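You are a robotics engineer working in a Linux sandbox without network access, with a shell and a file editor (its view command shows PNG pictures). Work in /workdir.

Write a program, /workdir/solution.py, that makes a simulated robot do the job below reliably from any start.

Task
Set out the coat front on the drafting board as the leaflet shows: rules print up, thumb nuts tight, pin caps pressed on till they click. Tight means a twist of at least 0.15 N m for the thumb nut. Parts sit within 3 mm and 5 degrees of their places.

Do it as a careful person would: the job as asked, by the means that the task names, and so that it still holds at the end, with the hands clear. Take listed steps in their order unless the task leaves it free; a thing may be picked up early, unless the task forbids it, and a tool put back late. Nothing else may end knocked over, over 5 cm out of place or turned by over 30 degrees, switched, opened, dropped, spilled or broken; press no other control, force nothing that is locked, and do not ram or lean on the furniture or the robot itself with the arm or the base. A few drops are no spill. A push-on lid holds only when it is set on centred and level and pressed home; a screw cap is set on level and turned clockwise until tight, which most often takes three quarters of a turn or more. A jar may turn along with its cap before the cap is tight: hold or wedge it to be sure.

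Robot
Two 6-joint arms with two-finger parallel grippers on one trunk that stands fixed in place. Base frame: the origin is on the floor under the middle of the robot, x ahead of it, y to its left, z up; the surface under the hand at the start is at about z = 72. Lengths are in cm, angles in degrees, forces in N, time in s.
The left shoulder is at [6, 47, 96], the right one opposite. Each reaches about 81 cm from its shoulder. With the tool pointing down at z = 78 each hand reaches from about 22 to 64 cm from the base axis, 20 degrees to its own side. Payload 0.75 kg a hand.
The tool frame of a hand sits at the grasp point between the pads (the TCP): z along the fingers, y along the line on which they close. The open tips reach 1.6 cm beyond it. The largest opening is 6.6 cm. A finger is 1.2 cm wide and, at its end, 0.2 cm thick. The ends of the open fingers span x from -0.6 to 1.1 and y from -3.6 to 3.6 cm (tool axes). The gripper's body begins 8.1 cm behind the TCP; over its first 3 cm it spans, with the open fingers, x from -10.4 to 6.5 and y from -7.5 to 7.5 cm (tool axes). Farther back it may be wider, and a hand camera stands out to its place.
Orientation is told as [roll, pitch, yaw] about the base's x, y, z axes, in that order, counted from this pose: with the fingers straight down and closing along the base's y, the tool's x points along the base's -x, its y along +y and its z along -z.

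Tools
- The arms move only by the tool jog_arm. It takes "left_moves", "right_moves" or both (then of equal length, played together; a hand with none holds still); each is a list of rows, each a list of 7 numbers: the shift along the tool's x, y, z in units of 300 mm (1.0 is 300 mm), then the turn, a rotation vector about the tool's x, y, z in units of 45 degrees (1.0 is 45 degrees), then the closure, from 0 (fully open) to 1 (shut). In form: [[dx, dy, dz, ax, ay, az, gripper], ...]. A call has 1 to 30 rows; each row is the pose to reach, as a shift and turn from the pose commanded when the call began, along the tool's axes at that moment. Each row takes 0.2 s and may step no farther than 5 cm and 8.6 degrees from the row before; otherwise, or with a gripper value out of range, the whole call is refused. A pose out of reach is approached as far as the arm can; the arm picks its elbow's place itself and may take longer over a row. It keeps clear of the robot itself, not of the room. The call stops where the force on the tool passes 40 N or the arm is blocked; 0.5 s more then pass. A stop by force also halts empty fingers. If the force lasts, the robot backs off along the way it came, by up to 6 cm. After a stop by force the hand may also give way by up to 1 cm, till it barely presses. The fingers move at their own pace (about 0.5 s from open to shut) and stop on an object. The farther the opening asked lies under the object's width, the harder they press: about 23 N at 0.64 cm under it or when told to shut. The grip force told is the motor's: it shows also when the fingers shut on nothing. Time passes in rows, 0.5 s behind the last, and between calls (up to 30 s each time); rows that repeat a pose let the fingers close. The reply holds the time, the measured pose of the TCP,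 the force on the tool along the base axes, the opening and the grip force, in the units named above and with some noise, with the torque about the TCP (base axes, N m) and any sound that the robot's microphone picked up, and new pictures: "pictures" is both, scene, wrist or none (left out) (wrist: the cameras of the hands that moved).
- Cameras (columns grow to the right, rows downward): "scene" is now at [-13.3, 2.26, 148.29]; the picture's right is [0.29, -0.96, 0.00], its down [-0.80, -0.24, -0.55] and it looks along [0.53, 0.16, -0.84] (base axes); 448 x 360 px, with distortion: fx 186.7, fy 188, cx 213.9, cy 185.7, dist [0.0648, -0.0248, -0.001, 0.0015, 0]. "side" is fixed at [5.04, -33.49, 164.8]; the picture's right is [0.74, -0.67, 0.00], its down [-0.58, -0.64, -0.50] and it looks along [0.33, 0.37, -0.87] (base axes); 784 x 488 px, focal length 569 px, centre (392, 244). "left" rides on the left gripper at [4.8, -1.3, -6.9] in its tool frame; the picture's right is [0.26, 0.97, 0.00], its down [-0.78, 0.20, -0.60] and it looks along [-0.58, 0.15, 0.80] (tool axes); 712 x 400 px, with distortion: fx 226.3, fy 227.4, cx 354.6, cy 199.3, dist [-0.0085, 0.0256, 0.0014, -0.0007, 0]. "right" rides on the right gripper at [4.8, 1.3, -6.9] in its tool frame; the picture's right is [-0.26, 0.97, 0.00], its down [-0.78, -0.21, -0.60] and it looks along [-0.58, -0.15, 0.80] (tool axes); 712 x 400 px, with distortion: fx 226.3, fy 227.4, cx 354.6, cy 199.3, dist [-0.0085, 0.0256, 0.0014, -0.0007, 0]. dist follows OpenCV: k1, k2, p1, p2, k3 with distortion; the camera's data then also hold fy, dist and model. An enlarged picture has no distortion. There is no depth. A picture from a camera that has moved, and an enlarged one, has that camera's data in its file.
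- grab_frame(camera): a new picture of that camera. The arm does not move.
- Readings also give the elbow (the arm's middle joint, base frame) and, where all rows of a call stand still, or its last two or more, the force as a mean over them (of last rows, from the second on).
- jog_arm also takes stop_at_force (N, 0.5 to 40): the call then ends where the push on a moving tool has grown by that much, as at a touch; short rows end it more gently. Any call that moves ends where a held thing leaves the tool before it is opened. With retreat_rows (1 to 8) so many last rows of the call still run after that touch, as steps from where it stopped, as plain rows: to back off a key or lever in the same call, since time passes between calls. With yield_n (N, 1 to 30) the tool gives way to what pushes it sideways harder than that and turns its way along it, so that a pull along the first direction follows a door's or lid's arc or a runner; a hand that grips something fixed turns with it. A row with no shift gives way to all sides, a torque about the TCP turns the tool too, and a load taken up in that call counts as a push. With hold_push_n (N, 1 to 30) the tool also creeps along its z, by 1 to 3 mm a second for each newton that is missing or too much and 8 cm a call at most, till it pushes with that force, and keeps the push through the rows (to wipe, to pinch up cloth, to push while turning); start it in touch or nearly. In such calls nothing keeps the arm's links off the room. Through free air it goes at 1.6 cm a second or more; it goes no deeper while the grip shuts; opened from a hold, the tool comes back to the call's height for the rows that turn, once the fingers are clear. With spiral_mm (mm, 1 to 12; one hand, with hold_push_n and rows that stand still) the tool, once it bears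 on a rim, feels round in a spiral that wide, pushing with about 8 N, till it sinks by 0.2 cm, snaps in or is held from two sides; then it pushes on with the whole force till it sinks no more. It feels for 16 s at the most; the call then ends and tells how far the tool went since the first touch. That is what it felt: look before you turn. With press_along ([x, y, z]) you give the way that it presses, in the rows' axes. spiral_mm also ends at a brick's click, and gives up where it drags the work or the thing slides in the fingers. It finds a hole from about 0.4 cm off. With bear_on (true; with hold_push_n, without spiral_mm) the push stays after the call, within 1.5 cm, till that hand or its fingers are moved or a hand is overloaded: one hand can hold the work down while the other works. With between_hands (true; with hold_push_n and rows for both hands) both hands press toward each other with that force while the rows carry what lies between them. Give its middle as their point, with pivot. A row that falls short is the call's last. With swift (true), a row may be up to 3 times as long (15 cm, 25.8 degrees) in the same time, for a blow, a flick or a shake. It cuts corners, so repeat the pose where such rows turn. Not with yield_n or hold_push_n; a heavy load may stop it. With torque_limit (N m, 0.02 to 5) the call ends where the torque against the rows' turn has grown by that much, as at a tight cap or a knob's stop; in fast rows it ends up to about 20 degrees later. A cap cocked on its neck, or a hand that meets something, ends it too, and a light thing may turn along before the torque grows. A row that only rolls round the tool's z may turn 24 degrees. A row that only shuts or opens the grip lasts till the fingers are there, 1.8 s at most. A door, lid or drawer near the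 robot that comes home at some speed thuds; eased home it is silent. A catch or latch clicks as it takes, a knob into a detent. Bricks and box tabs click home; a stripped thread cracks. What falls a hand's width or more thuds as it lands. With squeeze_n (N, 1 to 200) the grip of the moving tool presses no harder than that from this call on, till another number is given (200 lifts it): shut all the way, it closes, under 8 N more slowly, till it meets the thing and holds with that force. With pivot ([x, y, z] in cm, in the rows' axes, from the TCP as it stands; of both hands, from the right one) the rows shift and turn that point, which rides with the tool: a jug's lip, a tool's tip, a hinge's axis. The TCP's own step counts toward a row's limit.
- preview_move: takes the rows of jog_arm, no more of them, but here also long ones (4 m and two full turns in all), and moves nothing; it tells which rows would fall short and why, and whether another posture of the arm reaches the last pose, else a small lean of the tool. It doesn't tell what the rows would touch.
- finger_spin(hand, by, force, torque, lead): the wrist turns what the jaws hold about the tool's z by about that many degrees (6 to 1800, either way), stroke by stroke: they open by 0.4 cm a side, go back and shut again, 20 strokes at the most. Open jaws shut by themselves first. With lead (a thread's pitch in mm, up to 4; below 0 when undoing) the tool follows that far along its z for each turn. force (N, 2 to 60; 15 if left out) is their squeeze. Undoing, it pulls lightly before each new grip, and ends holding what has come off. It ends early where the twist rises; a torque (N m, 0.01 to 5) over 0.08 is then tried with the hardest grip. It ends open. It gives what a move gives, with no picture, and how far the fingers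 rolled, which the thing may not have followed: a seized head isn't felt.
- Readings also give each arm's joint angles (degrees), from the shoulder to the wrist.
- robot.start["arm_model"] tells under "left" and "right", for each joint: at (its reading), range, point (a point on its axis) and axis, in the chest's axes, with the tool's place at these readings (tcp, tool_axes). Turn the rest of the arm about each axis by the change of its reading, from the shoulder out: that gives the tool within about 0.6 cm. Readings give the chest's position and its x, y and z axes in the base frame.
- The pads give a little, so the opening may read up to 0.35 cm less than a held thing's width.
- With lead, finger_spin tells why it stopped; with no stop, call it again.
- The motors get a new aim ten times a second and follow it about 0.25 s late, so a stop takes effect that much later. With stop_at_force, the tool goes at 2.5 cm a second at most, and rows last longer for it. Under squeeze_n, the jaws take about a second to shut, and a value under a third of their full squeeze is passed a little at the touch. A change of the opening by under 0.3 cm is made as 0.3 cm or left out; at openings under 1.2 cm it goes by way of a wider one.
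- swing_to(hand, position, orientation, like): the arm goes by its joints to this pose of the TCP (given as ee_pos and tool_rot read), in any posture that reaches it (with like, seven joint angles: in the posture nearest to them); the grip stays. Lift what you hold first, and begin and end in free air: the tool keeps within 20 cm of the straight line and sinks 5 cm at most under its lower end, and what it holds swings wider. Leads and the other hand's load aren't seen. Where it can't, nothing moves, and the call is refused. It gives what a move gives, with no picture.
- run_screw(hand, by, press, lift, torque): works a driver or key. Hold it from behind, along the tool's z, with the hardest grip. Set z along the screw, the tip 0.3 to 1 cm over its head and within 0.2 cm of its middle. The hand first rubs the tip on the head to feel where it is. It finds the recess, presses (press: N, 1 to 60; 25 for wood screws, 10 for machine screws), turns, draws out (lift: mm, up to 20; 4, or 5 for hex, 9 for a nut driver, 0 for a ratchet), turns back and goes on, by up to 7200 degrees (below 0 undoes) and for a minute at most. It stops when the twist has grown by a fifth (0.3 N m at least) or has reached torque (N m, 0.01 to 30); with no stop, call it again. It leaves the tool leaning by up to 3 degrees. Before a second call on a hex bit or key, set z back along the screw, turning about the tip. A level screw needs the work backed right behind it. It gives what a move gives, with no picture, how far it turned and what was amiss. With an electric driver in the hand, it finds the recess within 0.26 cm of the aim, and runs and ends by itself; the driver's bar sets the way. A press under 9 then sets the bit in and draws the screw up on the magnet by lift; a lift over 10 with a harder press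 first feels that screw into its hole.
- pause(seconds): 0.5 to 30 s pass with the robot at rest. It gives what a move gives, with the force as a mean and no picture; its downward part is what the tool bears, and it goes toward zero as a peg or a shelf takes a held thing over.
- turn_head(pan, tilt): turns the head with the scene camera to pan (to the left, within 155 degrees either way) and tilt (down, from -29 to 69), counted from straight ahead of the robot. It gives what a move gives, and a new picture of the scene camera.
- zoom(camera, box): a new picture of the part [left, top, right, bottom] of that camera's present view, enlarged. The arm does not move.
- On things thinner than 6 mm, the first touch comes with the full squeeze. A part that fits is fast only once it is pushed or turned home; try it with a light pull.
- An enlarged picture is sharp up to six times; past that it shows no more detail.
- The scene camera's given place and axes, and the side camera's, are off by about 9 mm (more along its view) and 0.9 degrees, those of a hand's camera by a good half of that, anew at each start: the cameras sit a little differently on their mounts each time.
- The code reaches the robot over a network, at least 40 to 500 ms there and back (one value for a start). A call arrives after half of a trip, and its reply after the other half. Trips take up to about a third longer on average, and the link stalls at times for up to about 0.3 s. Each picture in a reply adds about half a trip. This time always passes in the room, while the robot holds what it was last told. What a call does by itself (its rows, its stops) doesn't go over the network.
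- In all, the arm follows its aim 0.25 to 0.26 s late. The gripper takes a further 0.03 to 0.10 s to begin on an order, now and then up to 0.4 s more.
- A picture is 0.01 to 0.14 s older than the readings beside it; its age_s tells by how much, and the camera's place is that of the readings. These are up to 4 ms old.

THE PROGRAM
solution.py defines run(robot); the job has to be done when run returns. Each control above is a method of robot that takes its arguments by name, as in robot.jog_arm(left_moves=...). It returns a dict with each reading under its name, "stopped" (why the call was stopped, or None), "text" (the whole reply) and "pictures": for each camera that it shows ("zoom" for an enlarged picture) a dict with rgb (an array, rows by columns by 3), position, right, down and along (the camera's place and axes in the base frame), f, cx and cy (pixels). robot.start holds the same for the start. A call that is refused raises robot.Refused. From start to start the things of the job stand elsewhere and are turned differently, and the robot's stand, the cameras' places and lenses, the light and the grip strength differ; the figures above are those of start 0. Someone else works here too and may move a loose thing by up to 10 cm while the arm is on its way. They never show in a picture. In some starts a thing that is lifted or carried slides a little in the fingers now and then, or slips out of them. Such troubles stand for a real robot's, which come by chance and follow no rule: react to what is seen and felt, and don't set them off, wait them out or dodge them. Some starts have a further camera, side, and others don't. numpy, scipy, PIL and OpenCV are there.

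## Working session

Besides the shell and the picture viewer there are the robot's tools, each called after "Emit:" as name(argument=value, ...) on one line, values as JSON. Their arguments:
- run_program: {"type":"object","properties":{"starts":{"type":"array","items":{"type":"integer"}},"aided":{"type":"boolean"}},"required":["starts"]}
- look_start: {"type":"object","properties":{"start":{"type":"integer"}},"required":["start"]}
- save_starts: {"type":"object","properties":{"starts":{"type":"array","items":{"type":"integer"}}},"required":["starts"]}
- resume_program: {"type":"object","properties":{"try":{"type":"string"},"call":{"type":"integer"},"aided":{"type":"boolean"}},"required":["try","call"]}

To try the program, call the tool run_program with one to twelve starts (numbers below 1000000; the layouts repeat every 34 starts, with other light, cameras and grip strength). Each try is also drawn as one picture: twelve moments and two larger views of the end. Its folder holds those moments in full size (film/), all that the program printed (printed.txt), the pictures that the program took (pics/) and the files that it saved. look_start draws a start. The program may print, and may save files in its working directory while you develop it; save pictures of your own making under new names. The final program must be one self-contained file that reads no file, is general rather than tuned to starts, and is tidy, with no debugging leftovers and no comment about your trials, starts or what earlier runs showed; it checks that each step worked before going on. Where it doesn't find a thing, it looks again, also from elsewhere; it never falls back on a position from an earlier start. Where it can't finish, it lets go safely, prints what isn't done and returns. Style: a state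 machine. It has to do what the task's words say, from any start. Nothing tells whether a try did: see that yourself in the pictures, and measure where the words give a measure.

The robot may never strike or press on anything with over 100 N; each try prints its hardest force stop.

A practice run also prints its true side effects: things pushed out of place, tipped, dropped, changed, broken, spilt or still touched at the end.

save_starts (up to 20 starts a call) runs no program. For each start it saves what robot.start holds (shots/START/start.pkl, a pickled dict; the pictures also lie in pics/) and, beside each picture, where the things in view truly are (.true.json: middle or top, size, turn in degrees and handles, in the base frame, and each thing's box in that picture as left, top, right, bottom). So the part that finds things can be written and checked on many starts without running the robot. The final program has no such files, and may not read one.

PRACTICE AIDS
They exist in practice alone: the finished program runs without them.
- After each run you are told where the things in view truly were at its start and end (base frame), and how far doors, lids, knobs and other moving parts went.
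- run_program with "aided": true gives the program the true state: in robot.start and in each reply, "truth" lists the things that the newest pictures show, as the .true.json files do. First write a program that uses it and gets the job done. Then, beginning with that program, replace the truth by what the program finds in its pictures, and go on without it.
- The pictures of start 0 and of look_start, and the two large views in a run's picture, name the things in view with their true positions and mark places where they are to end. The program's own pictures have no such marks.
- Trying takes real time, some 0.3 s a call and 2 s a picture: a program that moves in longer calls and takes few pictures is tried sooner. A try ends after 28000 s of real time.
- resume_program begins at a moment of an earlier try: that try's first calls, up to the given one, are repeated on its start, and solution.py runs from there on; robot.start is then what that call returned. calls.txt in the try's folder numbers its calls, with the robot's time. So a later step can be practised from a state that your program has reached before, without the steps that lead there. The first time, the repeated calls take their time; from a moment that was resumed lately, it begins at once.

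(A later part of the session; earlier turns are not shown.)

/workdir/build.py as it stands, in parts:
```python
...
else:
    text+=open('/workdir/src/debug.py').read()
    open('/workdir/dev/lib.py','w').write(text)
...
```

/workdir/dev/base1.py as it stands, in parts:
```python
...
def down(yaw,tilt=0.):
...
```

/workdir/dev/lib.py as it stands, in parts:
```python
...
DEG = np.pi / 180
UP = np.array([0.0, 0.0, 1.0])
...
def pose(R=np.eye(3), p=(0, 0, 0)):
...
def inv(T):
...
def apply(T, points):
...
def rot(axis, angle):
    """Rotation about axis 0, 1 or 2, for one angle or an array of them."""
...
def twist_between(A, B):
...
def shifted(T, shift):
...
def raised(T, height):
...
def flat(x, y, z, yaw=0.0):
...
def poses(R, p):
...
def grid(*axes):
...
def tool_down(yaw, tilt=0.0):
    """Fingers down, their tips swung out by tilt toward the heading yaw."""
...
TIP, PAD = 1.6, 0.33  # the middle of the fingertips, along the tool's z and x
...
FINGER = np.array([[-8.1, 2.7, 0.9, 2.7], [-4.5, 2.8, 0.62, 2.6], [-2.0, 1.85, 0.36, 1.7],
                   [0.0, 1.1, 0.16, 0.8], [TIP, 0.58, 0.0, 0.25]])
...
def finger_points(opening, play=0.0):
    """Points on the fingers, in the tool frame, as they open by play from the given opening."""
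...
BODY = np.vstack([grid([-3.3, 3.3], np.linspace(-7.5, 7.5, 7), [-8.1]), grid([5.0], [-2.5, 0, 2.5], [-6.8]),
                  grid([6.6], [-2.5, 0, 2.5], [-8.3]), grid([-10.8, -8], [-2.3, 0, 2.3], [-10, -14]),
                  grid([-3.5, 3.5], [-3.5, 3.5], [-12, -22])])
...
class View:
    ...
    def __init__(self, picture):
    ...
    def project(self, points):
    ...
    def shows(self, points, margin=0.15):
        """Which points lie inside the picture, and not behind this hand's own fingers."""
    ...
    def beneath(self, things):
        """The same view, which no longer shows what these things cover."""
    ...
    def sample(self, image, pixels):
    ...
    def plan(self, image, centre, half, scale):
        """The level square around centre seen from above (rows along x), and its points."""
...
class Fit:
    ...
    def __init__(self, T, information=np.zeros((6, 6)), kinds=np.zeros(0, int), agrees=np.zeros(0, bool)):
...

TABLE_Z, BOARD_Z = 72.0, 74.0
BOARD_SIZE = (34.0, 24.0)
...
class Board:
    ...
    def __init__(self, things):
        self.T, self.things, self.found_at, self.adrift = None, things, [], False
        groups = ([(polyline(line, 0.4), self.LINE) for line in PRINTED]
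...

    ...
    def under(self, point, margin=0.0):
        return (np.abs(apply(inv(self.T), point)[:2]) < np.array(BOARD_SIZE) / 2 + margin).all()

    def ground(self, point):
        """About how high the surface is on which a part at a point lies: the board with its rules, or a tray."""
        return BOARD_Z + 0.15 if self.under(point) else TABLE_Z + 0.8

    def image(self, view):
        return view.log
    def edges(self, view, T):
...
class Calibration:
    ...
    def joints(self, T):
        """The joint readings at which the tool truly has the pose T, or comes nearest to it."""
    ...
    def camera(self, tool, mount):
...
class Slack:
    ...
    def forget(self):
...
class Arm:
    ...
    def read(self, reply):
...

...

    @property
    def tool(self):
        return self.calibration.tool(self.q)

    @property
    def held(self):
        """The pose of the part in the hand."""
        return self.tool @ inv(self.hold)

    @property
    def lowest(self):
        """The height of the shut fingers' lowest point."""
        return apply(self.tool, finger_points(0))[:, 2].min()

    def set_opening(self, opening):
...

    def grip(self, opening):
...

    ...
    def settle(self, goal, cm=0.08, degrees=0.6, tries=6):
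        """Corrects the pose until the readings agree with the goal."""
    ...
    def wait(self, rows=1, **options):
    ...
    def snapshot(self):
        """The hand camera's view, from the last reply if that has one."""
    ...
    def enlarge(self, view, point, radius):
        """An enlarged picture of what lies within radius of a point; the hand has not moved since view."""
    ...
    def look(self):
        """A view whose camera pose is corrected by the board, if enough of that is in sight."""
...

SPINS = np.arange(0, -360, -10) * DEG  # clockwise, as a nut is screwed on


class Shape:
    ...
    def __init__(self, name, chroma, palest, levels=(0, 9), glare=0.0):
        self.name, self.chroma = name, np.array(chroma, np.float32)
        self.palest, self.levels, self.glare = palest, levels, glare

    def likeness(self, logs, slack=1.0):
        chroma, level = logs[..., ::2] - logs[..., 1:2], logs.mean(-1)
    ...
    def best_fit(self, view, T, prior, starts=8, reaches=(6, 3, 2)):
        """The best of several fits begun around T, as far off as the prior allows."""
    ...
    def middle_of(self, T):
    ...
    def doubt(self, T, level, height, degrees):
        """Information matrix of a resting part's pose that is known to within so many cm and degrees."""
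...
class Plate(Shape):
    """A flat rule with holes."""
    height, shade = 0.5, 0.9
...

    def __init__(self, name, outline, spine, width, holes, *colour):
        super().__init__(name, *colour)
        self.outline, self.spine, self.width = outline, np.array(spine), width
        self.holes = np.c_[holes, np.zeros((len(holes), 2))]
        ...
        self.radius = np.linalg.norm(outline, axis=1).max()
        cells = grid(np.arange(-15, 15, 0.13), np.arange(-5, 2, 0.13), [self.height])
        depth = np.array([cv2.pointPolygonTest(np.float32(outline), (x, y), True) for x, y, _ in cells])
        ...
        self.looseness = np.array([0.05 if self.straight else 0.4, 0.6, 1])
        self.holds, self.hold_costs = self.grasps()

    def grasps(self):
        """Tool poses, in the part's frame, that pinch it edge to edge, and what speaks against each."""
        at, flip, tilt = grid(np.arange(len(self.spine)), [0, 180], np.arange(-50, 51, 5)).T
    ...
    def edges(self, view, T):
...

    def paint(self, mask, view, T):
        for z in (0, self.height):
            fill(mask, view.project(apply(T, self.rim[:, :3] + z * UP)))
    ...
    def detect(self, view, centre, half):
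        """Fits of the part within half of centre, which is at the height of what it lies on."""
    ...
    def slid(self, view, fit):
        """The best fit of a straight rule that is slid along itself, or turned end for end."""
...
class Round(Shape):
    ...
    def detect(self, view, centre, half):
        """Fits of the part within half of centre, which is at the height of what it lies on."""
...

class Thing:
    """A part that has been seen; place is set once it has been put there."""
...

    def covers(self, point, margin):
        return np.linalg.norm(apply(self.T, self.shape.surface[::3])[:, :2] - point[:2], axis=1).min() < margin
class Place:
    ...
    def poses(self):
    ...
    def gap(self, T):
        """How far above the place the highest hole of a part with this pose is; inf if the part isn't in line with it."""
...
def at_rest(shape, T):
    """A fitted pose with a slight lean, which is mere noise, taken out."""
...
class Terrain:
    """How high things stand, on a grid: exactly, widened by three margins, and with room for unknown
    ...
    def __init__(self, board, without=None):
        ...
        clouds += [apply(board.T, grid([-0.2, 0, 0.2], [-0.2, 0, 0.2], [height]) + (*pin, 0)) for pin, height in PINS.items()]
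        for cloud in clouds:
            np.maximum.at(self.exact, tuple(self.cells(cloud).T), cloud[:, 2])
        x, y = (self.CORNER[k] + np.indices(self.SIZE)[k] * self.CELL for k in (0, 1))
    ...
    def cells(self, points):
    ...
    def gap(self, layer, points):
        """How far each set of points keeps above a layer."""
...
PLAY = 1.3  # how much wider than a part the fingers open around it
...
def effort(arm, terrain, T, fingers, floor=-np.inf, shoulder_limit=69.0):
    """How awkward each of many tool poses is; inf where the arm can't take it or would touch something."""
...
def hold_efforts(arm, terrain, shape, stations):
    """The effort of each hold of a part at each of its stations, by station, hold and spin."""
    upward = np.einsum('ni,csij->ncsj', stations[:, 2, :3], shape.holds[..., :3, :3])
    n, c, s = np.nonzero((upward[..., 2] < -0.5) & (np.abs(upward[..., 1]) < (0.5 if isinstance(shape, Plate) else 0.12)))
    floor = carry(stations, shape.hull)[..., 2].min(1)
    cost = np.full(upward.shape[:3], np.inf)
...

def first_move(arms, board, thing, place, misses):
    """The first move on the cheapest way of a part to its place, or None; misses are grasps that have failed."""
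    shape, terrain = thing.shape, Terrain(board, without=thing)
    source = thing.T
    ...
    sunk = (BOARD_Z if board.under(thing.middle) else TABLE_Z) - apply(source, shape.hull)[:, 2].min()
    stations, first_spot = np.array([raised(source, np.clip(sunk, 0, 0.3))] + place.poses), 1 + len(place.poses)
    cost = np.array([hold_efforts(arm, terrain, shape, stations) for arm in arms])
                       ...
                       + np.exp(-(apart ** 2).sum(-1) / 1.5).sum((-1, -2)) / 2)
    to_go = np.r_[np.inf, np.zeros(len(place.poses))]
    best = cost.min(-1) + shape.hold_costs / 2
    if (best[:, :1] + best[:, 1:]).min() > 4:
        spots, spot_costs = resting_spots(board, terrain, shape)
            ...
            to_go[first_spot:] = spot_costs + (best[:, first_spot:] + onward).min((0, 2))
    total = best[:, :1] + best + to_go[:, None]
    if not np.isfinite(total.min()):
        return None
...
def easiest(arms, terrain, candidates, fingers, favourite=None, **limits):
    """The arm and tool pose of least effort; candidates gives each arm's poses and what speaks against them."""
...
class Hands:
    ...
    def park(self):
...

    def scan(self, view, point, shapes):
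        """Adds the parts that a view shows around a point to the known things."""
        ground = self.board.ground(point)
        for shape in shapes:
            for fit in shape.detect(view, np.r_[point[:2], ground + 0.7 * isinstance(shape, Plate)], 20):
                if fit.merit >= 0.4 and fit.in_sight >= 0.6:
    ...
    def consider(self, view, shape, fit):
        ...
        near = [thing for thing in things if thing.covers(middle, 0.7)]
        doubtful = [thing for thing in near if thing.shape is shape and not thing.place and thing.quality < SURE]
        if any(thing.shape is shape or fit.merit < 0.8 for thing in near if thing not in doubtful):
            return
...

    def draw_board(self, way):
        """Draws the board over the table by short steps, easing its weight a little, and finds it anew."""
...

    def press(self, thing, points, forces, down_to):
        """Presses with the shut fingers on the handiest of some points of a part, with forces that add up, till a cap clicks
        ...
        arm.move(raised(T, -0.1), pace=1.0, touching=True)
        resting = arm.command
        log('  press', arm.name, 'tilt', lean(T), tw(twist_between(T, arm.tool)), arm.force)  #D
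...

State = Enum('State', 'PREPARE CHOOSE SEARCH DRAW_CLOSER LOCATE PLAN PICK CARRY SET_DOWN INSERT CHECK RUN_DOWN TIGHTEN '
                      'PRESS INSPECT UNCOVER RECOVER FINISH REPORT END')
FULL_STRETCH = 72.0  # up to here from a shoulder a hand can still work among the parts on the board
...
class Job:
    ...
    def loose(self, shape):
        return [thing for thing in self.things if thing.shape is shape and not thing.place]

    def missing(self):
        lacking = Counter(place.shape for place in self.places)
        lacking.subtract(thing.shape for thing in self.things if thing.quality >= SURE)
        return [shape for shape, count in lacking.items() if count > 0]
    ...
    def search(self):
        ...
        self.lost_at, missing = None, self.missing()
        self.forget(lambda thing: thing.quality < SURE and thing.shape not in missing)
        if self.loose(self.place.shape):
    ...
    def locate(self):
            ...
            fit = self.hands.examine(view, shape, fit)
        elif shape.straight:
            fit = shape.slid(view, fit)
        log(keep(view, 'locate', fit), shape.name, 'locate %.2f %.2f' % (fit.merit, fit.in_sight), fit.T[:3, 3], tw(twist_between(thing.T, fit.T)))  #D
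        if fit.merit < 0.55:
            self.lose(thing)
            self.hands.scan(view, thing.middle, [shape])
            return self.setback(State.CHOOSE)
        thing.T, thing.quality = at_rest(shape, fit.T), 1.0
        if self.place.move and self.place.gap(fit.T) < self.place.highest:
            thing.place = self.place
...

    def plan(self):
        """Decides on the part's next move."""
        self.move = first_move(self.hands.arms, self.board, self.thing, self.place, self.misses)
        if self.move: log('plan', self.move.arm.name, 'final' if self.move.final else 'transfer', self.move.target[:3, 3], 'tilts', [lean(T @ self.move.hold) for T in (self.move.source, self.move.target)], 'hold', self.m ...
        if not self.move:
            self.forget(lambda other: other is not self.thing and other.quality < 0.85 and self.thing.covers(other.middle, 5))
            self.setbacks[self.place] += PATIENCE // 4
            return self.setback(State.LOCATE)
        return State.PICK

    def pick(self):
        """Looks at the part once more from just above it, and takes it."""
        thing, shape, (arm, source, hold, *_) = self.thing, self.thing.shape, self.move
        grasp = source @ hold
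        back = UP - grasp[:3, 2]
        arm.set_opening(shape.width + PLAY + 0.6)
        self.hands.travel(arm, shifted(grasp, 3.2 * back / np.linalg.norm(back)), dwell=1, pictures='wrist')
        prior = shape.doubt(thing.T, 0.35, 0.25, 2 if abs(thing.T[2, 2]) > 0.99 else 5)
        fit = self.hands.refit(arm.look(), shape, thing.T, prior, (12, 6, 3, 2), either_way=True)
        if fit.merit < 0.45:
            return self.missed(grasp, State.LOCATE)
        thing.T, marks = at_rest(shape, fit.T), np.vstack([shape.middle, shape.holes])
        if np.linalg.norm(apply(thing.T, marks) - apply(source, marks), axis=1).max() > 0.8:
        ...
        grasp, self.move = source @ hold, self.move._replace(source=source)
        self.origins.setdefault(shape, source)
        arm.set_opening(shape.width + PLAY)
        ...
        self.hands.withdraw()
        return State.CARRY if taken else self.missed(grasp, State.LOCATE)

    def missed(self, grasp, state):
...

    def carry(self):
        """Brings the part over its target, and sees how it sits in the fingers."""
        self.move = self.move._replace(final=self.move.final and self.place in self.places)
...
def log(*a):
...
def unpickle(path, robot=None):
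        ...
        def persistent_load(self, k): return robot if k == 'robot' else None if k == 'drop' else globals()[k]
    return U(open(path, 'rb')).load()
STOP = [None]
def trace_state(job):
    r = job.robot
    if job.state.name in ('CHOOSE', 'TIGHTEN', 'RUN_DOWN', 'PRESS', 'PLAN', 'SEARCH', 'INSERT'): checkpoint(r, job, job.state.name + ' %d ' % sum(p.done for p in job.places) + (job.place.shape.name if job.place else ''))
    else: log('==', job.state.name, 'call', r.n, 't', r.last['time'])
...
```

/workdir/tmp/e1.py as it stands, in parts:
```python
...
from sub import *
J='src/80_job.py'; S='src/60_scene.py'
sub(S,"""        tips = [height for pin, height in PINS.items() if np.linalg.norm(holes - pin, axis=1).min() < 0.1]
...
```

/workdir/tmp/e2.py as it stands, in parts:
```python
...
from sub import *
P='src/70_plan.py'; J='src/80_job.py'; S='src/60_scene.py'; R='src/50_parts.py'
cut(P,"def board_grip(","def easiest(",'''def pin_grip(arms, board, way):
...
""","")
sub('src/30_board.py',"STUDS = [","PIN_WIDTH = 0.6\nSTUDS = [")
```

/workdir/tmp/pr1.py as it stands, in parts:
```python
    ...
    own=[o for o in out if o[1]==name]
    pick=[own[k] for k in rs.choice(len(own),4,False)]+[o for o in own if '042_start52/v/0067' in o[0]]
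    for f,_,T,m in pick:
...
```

View /workdir/tmp/m1.png

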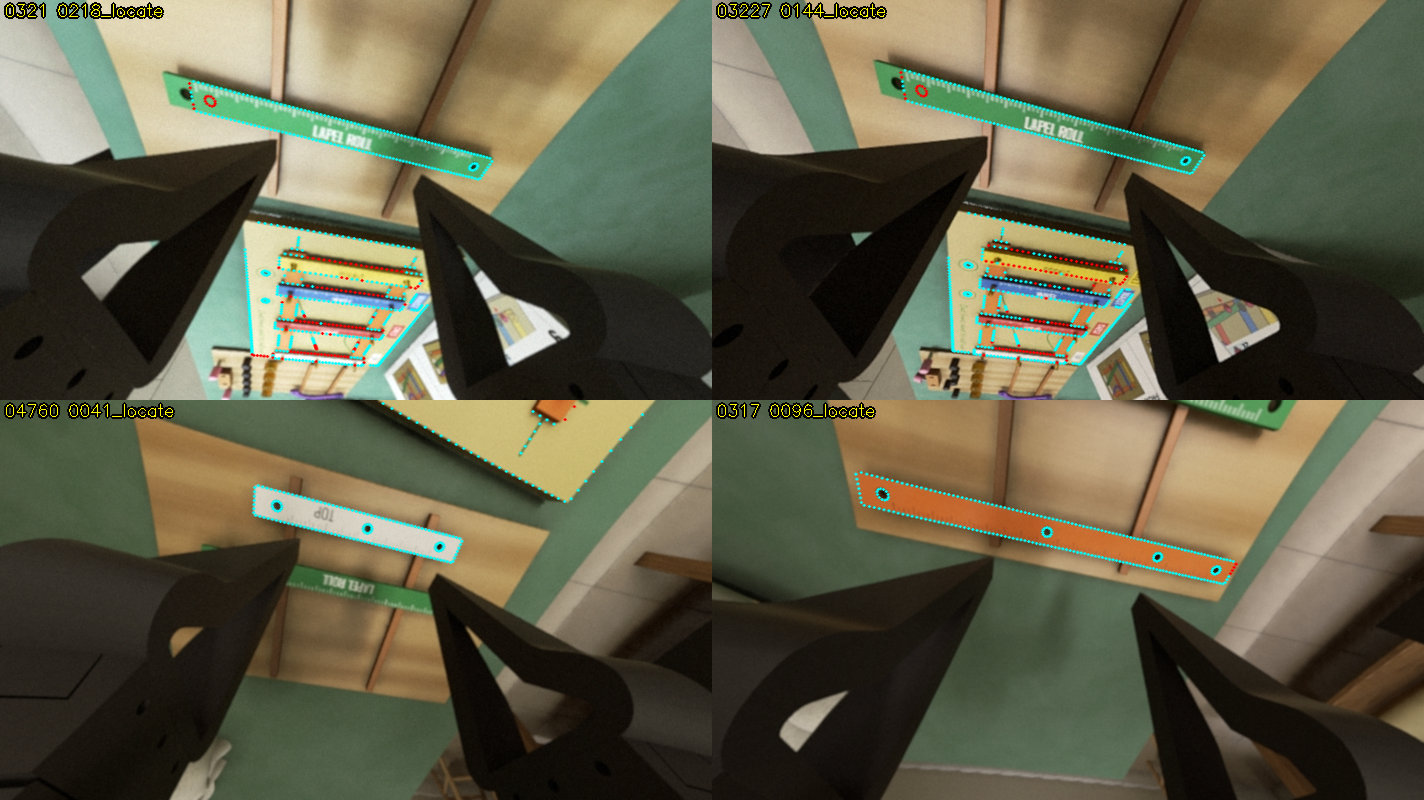

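View /workdir/tmp/m2.png

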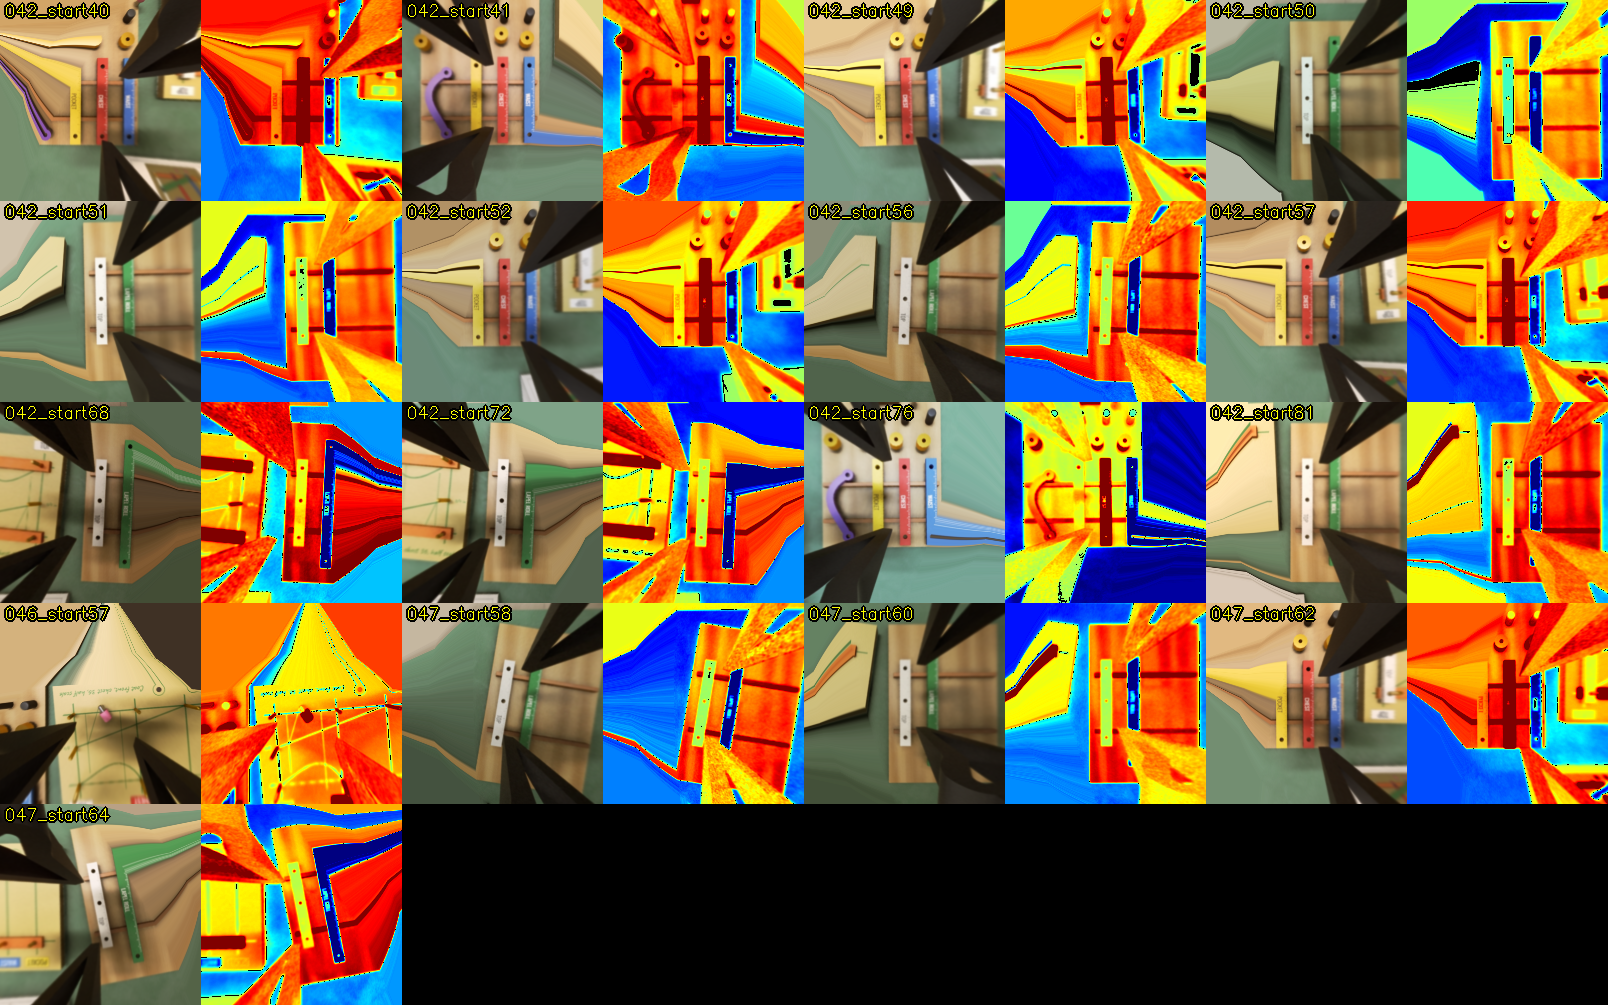

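```bash
cd /workdir; cat > tmp/p1.py <<'E'
import re
def sub(f,a,b,n=1):
    s=open(f).read(); assert s.count(a)>=1,(f,a); assert n==0 or s.count(a)==n,(f,a,s.count(a)); open(f,'w').write(s.replace(a,b))
B='src/30_board.py'; P='src/50_parts.py'; S='src/60_scene.py'; L='src/70_plan.py'; J='src/80_job.py'
sub(B,"TABLE_Z, BOARD_Z = 72.0, 74.0","TABLE_Z, TRAY_Z, BOARD_Z = 72.0, 72.8, 74.0")
sub(B,"self.T, self.things, self.found_at, self.adrift = None, things, [], False","self.T, self.things, self.found_at, self.trays, self.adrift = None, things, [], [], False")
sub(B,"return (np.abs(apply(inv(self.T), point)[:2]) < np.array(BOARD_SIZE) / 2 + margin).all()","return (np.abs(apply(inv(self.T), point)[..., :2]) < np.array(BOARD_SIZE) / 2 + margin).all(-1)")
sub(B,"""else TABLE_Z + 0.8

""","""else TRAY_Z

    def map_trays(self, view, centre):
        \"\"\"Notes where a view shows wood instead of the green table, beside the board and the known parts.\"\"\"
        logs, points = view.plan(cv2.GaussianBlur(view.log, (0, 0), 1.5), np.r_[centre[:2], TRAY_Z], 20, 6)
        points = points[logs[..., 0] - logs[..., 1] > 0.04]
        rays = view.camera[:3, 3] - points
        beside = [~self.under(points + rays * (z - TRAY_Z) / rays[:, 2:], 0.5) for z in (TABLE_Z, TRAY_Z, BOARD_Z)]
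        self.trays.append(points[np.all(beside, 0) & view.beneath(self.things).shows(points, 0.4)])

""")
sub(P,"from X","",0) if 0 else None
sub(P,"""        self.palest, self.levels, self.glare = palest, levels, glare
""","""        self.palest, self.levels, self.glare = palest, levels, glare
        self.kind, self.guises = self, [self]  # the part as it belongs, and the shapes by which it is sought
""")
sub(P,'''    """A flat rule with holes."""''','''    """A flat rule with holes, as seen from one of its faces; other is the shape that the opposite face shows."""''')
sub(P,"holes, *colour):\n        super().__init__(name, *colour)\n        self.outline,","holes, *colour, other=None):\n        super().__init__(name, *colour)\n        self.outline,")
sub(P,"np.arange(-5, 2, 0.13)","np.arange(-5, 5, 0.13)")
sub(P,"""        self.holds, self.hold_costs = self.grasps()
""","""        self.holds, self.hold_costs = self.grasps()
        self.other = other or Plate(name, outline[::-1] * [1, -1], self.spine * [1, -1], width, holes, *colour, other=self)
        self.kind, self.guises = other or self, [self] if self.straight else [self, self.other]
""")
sub(P,"""    def paint(self, mask, view, T):
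        for z in (0, self.height):""","""    def shows_scale(self, view, T):
        \"\"\"Whether the ticks of the printed scale show along one of the edges.\"\"\"
        xs = np.arange(self.holes[0, 0] + 0.8, self.holes[-1, 0] - 0.8, 0.04)
        points = apply(T, grid([-0.8, -0.7, -0.6, 0.6, 0.7, 0.8], xs, [self.height])[:, [1, 0, 2]])
        rows = view.sample(view.log.mean(-1), view.project(points).reshape(6, -1, 2)).reshape(2, 3, -1).mean(1)
        seen = view.shows(points).reshape(2, 3, -1).all(1)
        ripple = np.clip(rows - cv2.GaussianBlur(rows, (0, 1), 8), -0.15, 0.15) * seen
        waves = np.exp(2j * np.pi * np.outer(xs, np.linspace(0.97, 1.03, 20)) / TICK)
        log('  scale', self.name, np.abs(ripple @ waves).max(1) / (seen.sum(1) + 1) * 1000, seen.sum(1))  #D
        return (np.abs(ripple @ waves).max(1) / (seen.sum(1) + 1)).max() > 0.006

    def paint(self, mask, view, T):
        for z in (0, self.height):""")
sub(P,"""as a nut is screwed on
""","""as a nut is screwed on
TICK = 0.3175  # from one tick of a rule's scale to the next
""")
sub(S,"""    def covers(self, point, margin):""","""    @property
    def on_table(self):
        return apply(self.T, self.shape.hull)[:, 2].min() < TABLE_Z + 0.45

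    @property
    def print_down(self):
        return self.shape is not self.shape.kind

    def change_face(self):
        \"\"\"Describes a rule, which stays where it is, by its other face.\"\"\"
        self.shape, self.T = self.shape.other, opposite(self.T)

    def covers(self, point, margin):""")
sub(S,"""class Thing:""","""def opposite(T):
    \"\"\"The pose of a rule as its other face has it.\"\"\"
    return T @ pose(rot(0, np.pi), Plate.height * UP)


class Thing:""")
sub(S,"        for cloud in clouds:\n","        for cloud in clouds + board.trays:\n")
sub(L,"""    n, c, s = np.nonzero((upward[..., 2] < -0.5) & (np.abs(upward[..., 1]) < (0.5 if isinstance(shape, Plate) else 0.12)))
""","""    possible = (upward[..., 2] < -0.5) & (np.abs(upward[..., 1]) < (0.5 if isinstance(shape, Plate) else 0.12))
    if isinstance(shape, Plate):  # when it is passed on upright, each hand has to keep to its own side of it
        possible[np.abs(stations[:, 2, 2]) < 0.1] &= carry(shape.holds, BODY)[..., 2].min(-1) > 2.4
    n, c, s = np.nonzero(possible)
""")
sub(L,'''def first_move(arms, board, thing, place, misses):
    """The first move on the cheapest way of a part to its place, or None; misses are grasps that have failed."""
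''','''def meeting_poses(arms, board, thing):
    """The handiest upright poses of a rule, low between the arms, in which one hand can pass it to the other."""
    shape, terrain = thing.shape, Terrain(board, without=thing)
    x, y, z, yaw, pitch = grid([30, 36, 42], [-8, 0, 8], [0, 4, 8, 12], [-120, -90, -60, 60, 90, 120], [-90, 90]).T
    R = rot(2, yaw * DEG + (pitch < 0) * np.pi) @ rot(1, pitch * DEG)
    stations = poses(R, np.c_[x, y, BOARD_Z + 5 + shape.radius + z])
    giving, taking = ([hold_efforts(arm, terrain, face, T).min((1, 2)) for arm in arms]
                      for face, T in ((shape, stations), (shape.other, opposite(stations))))
    cost = np.where(yaw > 0, giving[0] + taking[1], giving[1] + taking[0]) + 0.15 * z
    handiest = np.argsort(cost)[:40]
    return list(stations[handiest[cost[handiest] < cost.min() + 1.5]])


def way_out(arms, board, thing):
    """How to slide a rule that is hemmed in, so that the fingers fit around it; None if there is no way."""
    shape, terrain = thing.shape, Terrain(board, without=thing)
    ways, underside = grid(*[np.arange(-12, 12.1, 0.25)] * 2, [0]), apply(thing.T, shape.inner - shape.height * UP)
    for share in np.linspace(1, 0.1, 7):
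        ways = ways[terrain.gap(terrain.exact, underside + share * ways[:, None]) > -0.45]
    lengths = np.linalg.norm(ways, axis=1)
    picked = np.argsort(np.random.default_rng(0).uniform(size=len(ways)) * (lengths + 1) + 99 * (lengths < 0.7))[:150]
    stations = poses(np.eye(3), ways[picked]) @ thing.T
    cost = np.min([hold_efforts(arm, terrain, shape, stations).min((1, 2)) for arm in arms], 0) + 0.15 * lengths[picked]
    log('way out', len(ways), np.sort(cost)[:5], len(cost) and ways[picked[cost.argmin()]])  #D
    return ways[picked[cost.argmin()]] if np.isfinite(cost).any() else None


def first_move(arms, board, thing, goals, misses, giver=None):
    """The first move on the cheapest way of a part to one of some poses, or None; misses are grasps that have failed.
    If an arm is the giver, the other one takes the part from it and puts it down."""
''')
sub(L,"np.array([raised(source, np.clip(sunk, 0, 0.3))] + place.poses), 1 + len(place.poses)","np.array([raised(source, np.clip(sunk, 0, 0.3))] + goals), 1 + len(goals)")
sub(L,"""    to_go = np.r_[np.inf, np.zeros(len(place.poses))]
""","""    if giver:
        cost[arms.index(giver), 0] = np.inf
        cost[:, 0, np.linalg.norm(carry(grasps, tips) - apply(giver.tool, [PAD, 0, TIP]), axis=-1).min(-1) < 3.5] = np.inf
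    to_go = np.r_[np.inf, np.zeros(len(goals))]
""")
sub(L,"    if (best[:, :1] + best[:, 1:]).min() > 4:","    if giver or (best[:, :1] + best[:, 1:]).min() > 4:")
sub(L,"""    total = best[:, :1] + best + to_go[:, None]
""","""    if giver:
        to_go[:first_spot] = np.inf
    total = best[:, :1] + best + to_go[:, None]
""")
sub(J,"""        for shape in shapes:
            for fit in shape.detect(""","""        for shape in [guise for shape in shapes for guise in shape.guises]:
            for fit in shape.detect(""")
sub(J,"if thing.shape is shape and not thing.place and thing.quality < SURE]","if thing.shape.kind is shape.kind and not thing.place and thing.quality < SURE]")
sub(J,"if any(thing.shape is shape or fit.merit < 0.8","if any(thing.shape.kind is shape.kind or fit.merit < 0.8")
sub(J,"""    def scan(self, view, point, shapes):""","""    def upper_face(self, view, shape, fit):
        \"\"\"Which face a rule shows, and its fit. A straight one has a scale on its front; the curved one is lopsided.\"\"\"
        if not shape.straight:
            T = fit.T @ flat(0, 0, 0, np.pi)
            rival = shape.other.best_fit(view, T, shape.doubt(T, 0.5, 0.7, 3), 3, (10, 5, 3, 2))
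            log('  faces %.2f %.2f' % (fit.merit, rival.merit))  #D
            return (shape.other, rival) if fit < rival else (shape, fit)
        fit = shape.slid(view, fit)
        if DEBUG_ZOOM: close = self.arm.enlarge(view, shape.middle_of(fit.T), 2.5); log(keep(close, 'scale', T=fit.T, name=shape.name), 'zoomed'); shape.shows_scale(close, fit.T)  #D
        printed = shape.shows_scale(view, fit.T) or shape.shows_scale(self.arm.enlarge(view, shape.middle_of(fit.T), 2.5), fit.T)
        return shape.kind if printed else shape.kind.other, fit

    def scan(self, view, point, shapes):""")
sub(J,"""    def draw_board(self, way):""","""    def hand_over(self, taker, hold):
        \"\"\"The other hand takes the upright rule by its far face; False if it can't. The empty hand goes back to rest.\"\"\"
        giver, thing, self.arm = self.arm, self.arm.load, taker
        out = thing.T[:3, 2]
        try:
            taker.set_opening(thing.shape.width + PLAY + 0.6)
            taker.wait()
            taker.move(shifted(thing.T @ hold, 10 * out))
            for distance in (3.5, 1.8):
                taker.settle(shifted(thing.T @ hold, distance * out), 0.15, 1.0, 3)
                fit = self.refit(taker.snapshot(), thing.shape, thing.T, thing.shape.doubt(thing.T, 0.5, 0.5, 3), (20, 10, 5, 3, 2))
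                if fit.merit < 0.45:
                    return False
                thing.T = fit.T
            grasp = shifted(thing.T @ hold, -0.2 * out)
            taker.settle(shifted(grasp, 1.2 * out), 0.12, 1.0, 3)
            taker.settle(grasp, 0.12, 1.0, 3)
            return self.take(thing, grasp)
        finally:
            self.arm, holder = (giver, taker) if taker.load else (taker, giver)
            self.arm.load = None
            self.arm.grip(thing.shape.width + PLAY + 0.6)
            self.arm.move(shifted(self.arm.tool, (-8 if taker.load else 8) * out), pace=2.0, touching=True)
            self.park()
            self.arm = holder

    def draw_board(self, way):""")
s=open(J).read()
a=s.index("    def press(self, thing, points, forces, down_to):"); b=s.index("        resting = arm.command")
s=s[:a]+'''    def touch(self, thing, points, way=np.zeros(3)):
        """Sets the shut fingers on the handiest of some points of a part, with room to go on along way. Gives the pose, if any."""
        k, yaw, tilt = grid(np.arange(len(points)), np.arange(0, 360, 10) * DEG, np.arange(-30, 56, 5) * DEG).T
        R, whim = tool_down(yaw, tilt), self.random.uniform(0, 0.2, len(yaw))
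        corners = np.c_[PAD + FINGER[-1, 1] * np.clip(tilt / (8 * DEG), -1, 1), 0 * tilt, TIP + 0 * tilt]
        T = poses(R, points[k.astype(int)] - np.einsum('nij,nj->ni', R, corners))
        terrain, fingers = Terrain(self.board, without=thing), finger_points(0)

        def candidates(arm):
            onward = [effort(arm, terrain, pose(np.eye(3), share * way) @ T, fingers) for share in (0.5, 1) if way.any()]
            return T, whim + 0.3 * k + sum(onward)

        arm, best = easiest(self.arms, terrain, candidates, fingers, self.arm, shoulder_limit=67.5)
        if arm:
            arm.set_opening(0)
            self.travel(arm, raised(best, 1.0), dwell=1, pictures='wrist')
            arm.look()
            arm.settle(raised(best, 0.4), 0.1, 1.0)
            arm.move(raised(best, -0.1), pace=1.0, touching=True)
        return best

    def slide(self, thing, way):
        """Slides a rule along way under the shut fingers."""
        spots = thing.shape.inner[np.argsort(np.linalg.norm((thing.shape.inner - thing.shape.middle) * [0.4, 1, 0], axis=1))[:6]]
        T = self.touch(thing, apply(thing.T, spots), way)
        if T is not None:
            log('  slide', self.arm.name, 'tilt', lean(T), tw(twist_between(T, self.arm.tool)), self.arm.force)  #D
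            self.arm.move(raised(T, -0.35), pace=1.0, touching=True)
            log('  slide', tw(twist_between(T, self.arm.tool)), self.arm.force)  #D
            self.arm.move(shifted(T, way - 0.35 * UP), pace=0.6, touching=True)
            log('  slid', tw(twist_between(T, self.arm.tool)), self.arm.force)  #D
            thing.T = shifted(thing.T, way)
            self.withdraw()

    def press(self, thing, points, forces, down_to):
        """Presses with the shut fingers on one of some points of a part, with forces that add up, till a cap clicks
        or the fingers are down to a height, which it gives. A rule that hangs on its pins is rubbed as well."""
        T, arm = self.touch(thing, points), self.arm
        if T is None:
            return -np.inf
'''+s[b:]
open(J,'w').write(s)
sub(J,"""'PREPARE CHOOSE SEARCH DRAW_CLOSER LOCATE PLAN PICK CARRY SET_DOWN INSERT CHECK RUN_DOWN TIGHTEN '
                      'PRESS INSPECT UNCOVER RECOVER FINISH REPORT END')""","""'PREPARE CHOOSE SEARCH DRAW_CLOSER LOCATE PLAN PICK CARRY SET_DOWN INSERT CHECK RUN_DOWN TIGHTEN '
                      'PRESS INSPECT UNCOVER RECOVER FINISH REPORT END MAKE_ROOM TURN_OVER')""")
sub(J,"if thing.shape is shape and not thing.place]\n\n    def missing","if thing.shape.kind is shape and not thing.place]\n\n    def missing")
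sub(J,"lacking.subtract(thing.shape for","lacking.subtract(thing.shape.kind for")
sub(J,"thing.quality < SURE and thing.shape not in missing","thing.quality < SURE and thing.shape.kind not in missing")
sub(J,"""        elif shape.straight:
            fit = shape.slid(view, fit)
""","""        else:
            shape, fit = self.hands.upper_face(view, shape, fit)
""")
sub(J,"self.hands.scan(view, thing.middle, [shape])","self.hands.scan(view, thing.middle, [shape.kind])")
sub(J,"""        thing.T, thing.quality = at_rest(shape, fit.T), 1.0
        if self.place.move and self.place.gap(fit.T) < self.place.highest:""","""        thing.shape, thing.T, thing.quality = shape, at_rest(shape, fit.T), 1.0
        if isinstance(shape, Plate) and thing.on_table:
            self.board.map_trays(view, thing.middle)
        if self.place.move and self.place.gap(fit.T) < self.place.highest and not thing.print_down:""")
s=open(J).read()
a=s.index("    def plan(self):"); b=s.index("    def pick(self):")
s=s[:a]+'''    def plan(self):
        """Decides on the part's next move."""
        arms, thing = self.hands.arms, self.thing
        goals = meeting_poses(arms, self.board, thing) if thing.print_down else self.place.poses
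        self.move = first_move(arms, self.board, thing, goals, self.misses)
        if self.move: log('plan', self.move.arm.name, 'final' if self.move.final else 'transfer', self.move.target[:3, 3], 'tilts', [lean(T @ self.move.hold) for T in (self.move.source, self.move.target)], 'hold', self.move.hold[:3, 3], 'sweep', round(self.move.sweep / DEG), np.array(first_move.note))  #D
        hemmed_in = isinstance(thing.shape, Plate) and thing.on_table and len(self.misses) > 1
        return State.PICK if self.move and not hemmed_in else State.MAKE_ROOM

    def make_room(self):
        """Slides a rule to where it can be taken. Failing that, what seems to be in the way is doubted."""
        thing, self.misses = self.thing, []
        way = way_out(self.hands.arms, self.board, thing) if isinstance(thing.shape, Plate) else None
        if way is None:
            self.forget(lambda other: other is not thing and other.quality < 0.85 and thing.covers(other.middle, 5))
            self.board.trays.clear()
            self.setbacks[self.place] += PATIENCE // 4
        else:
            self.hands.slide(thing, way)
        return self.setback(State.LOCATE)

'''+s[b:]
open(J,'w').write(s)
sub(J,"self.origins.setdefault(shape, source)","self.origins.setdefault(shape.kind, source)")
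sub(J,"""        return State.CARRY if taken else self.missed(grasp, State.LOCATE)
""","""        if not taken:
            return self.missed(grasp, State.LOCATE)
        return State.TURN_OVER if thing.print_down and self.move.final else State.CARRY
""")
sub(J,"""    def carry(self):
        \"\"\"Brings""","""    def turn_over(self):
        \"\"\"Holds a rule that lay print down upright, for the other hand to take it from the front and put it down.\"\"\"
        giver, thing, meeting = self.arm, self.thing, self.target()
        self.turn_back()
        self.hands.travel(giver, meeting @ giver.hold)
        thing.T = giver.held
        thing.change_face()
        try:
            move = first_move(self.hands.arms, self.board, thing, self.place.poses, [], giver)
            if move: log('plan', move.arm.name, move.target[:3, 3], 'tilts', [lean(T @ move.hold) for T in (move.source, move.target)], 'hold', move.hold[:3, 3], np.array(first_move.note))  #D
            if move and self.hands.hand_over(move.arm, move.hold):
                self.move = move._replace(source=self.board.T @ move.target)
        finally:
            if giver.load:
                thing.change_face()
        return self.missed(self.move.source @ self.move.hold, State.CARRY)

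    def carry(self):
        \"\"\"Brings""")
sub('src/debug.py',"STOP = [None]","STOP = [None]\nDEBUG_ZOOM = True")
sub('src/debug.py',"    return U(open(path, 'rb')).load()","    job = U(open(path, 'rb')).load()\n    job.board.__dict__.setdefault('trays', [])\n    return job")
sub('src/debug.py',"('CHOOSE', 'TIGHTEN',","('CHOOSE', 'TURN_OVER', 'TIGHTEN',")
E
python3 tmp/p1.py && python3 build.py && cat > tmp/fl1.py <<'E'
import sys,time; sys.path[:0]=['tmp']
from picfit import *
import lib
from mont import mont
ims=[]
for run,call,vf in (('047_start64',160,'0046'),('042_start52',999,'0067')):
    job=job_at(run,call); th=job.thing; v=load(glob.glob(f'runs/{run}/v/{vf}*')[0]); arms=job.hands.arms
    t=time.time(); job.board.map_trays(v,th.middle); print(th.shape.name,th.middle,th.on_table,len(job.board.trays[0]),time.time()-t)
    print('direct',first_move(arms,job.board,th,job.place.poses,[]) and first_move.note)
    t=time.time(); way=way_out(arms,job.board,th); print(way,time.time()-t)
    T=Terrain(job.board,without=th); im=cv2.cvtColor(np.clip((T.exact-72)*90,0,255).astype(np.uint8),cv2.COLOR_GRAY2BGR)
    for w,c in ((0*UP,(0,0,255)),(way,(0,255,0))):
        if w is not None: cv2.polylines(im,[T.cells(apply(th.T,np.c_[th.shape.outline,np.zeros(4)])+w)[:,::-1].copy()],True,c)
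    c=T.cells(th.middle); ims.append(cv2.resize(im[c[0]-120:c[0]+120,c[1]-120:c[1]+120],None,fx=3,fy=3,interpolation=0))
    th.T=shifted(th.T,way); th.shape=th.shape.other
    t=time.time(); g=meeting_poses(arms,job.board,th); print(len(g),time.time()-t)
    m=first_move(arms,job.board,th,g,[]); print(time.time()-t,m.arm.name,m.final,first_move.note)
    W=job.board.T@m.target; print(W, [lean(X@m.hold) for X in (m.source,W)], m.arm.calibration.joints(W@m.hold)/DEG)
    if m.final:
        m.arm.q=m.arm.calibration.joints(W@m.hold); th.T=W; th.change_face()
        n=first_move(arms,job.board,th,job.place.poses,[],m.arm); print(n.arm.name,n.final,first_move.note,n.hold[:3,3],m.hold[:3,3],n.arm.calibration.joints(th.T@n.hold)/DEG, n.target[:3,3])
mont(ims,'tmp/m1.png',2,None,['64','52'])
E
python3 tmp/fl1.py
```

```text
2503 lines
top rule [45.13 40.   72.22] True 6120 0.04174327850341797
direct None
way out 440 [1.42 1.54 1.57 1.61 1.62] [3.  0.5 0. ]
[3.  0.5 0. ] 0.7564001083374023
40 0.8470146656036377
2.24304461479187 left False (np.float64(13.360989884452852), np.float64(2.279450028795607), np.float64(1.384574530604119), np.float64(9.696965325053126))
[[ 0.69 -0.72  0.   46.54]
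 [ 0.72  0.69  0.   21.15]
 [ 0.    0.    1.   74.5 ]
 [ 0.    0.    0.    1.  ]] [0, 0] [-24.04  42.33  84.6   -5.29  52.24 -69.23]
chest rule [45.55 -5.9  72.09] True 3402 0.02201247215270996
direct None
way out 382 [inf inf inf inf inf] [ 2.5 -0.5  0. ]
None 1.2484936714172363Traceback (most recent call last):
  File "/workdir/tmp/fl1.py", line 15, in <module>
    th.T=shifted(th.T,way); th.shape=th.shape.other
         ~~~~~~~^^^^^^^^^^
  File "/workdir/dev/lib.py", line 65, in shifted
    return pose(T[:3, :3], T[:3, 3] + shift)
                           ~~~~~~~~~^~~~~~~
TypeError: unsupported operand type(s) for +: 'float' and 'NoneType'
```

View /workdir/tmp/m1.png

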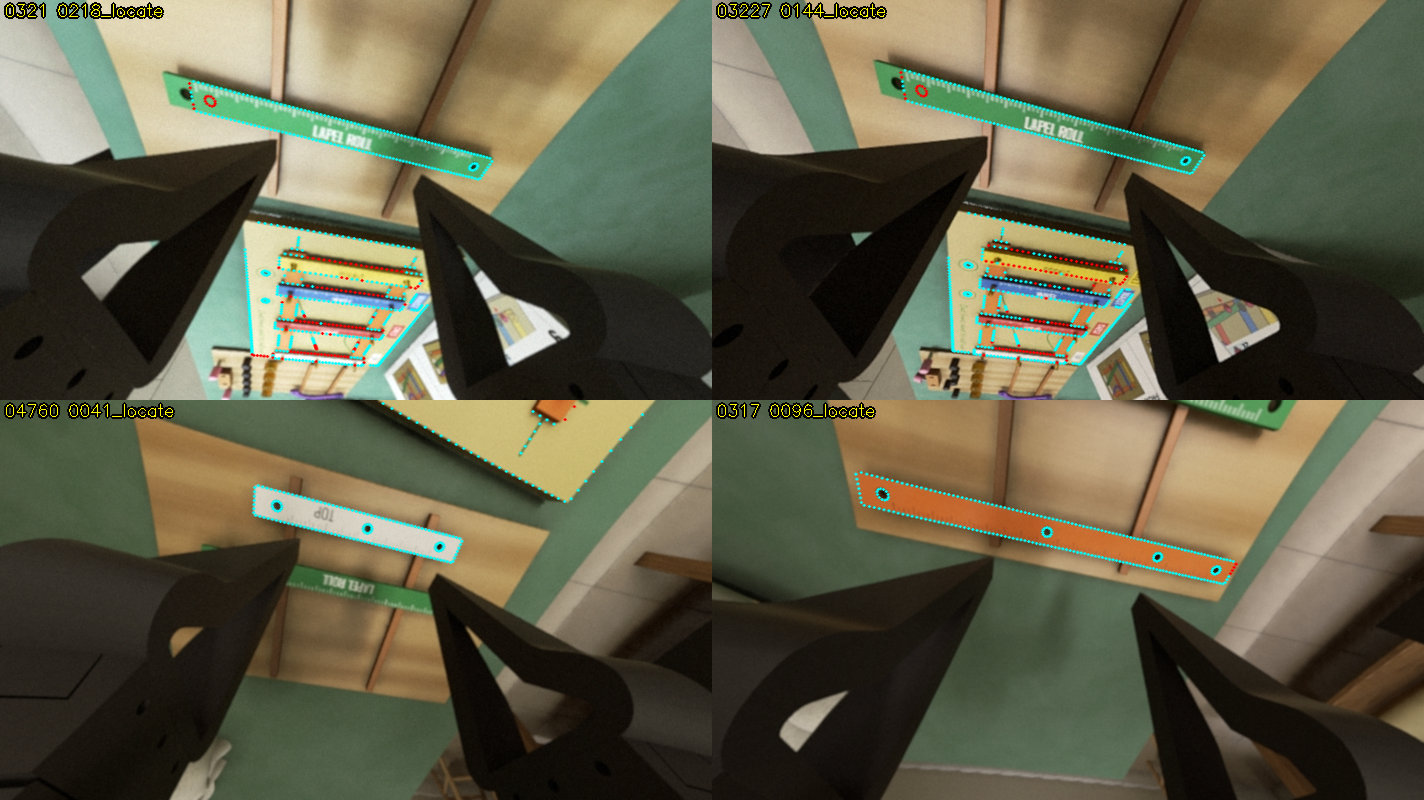

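```bash
cd /workdir; sed -i 's/    th.T=shifted(th.T,way); th.shape=th.shape.other/    if way is None: continue\n    th.T=shifted(th.T,way); th.shape=th.shape.other/' tmp/fl1.py; python3 tmp/fl1.py | tail -3
```

```text
direct None
way out 382 [inf inf inf inf inf] [ 2.5 -0.5  0. ]
None 1.3081765174865723
```

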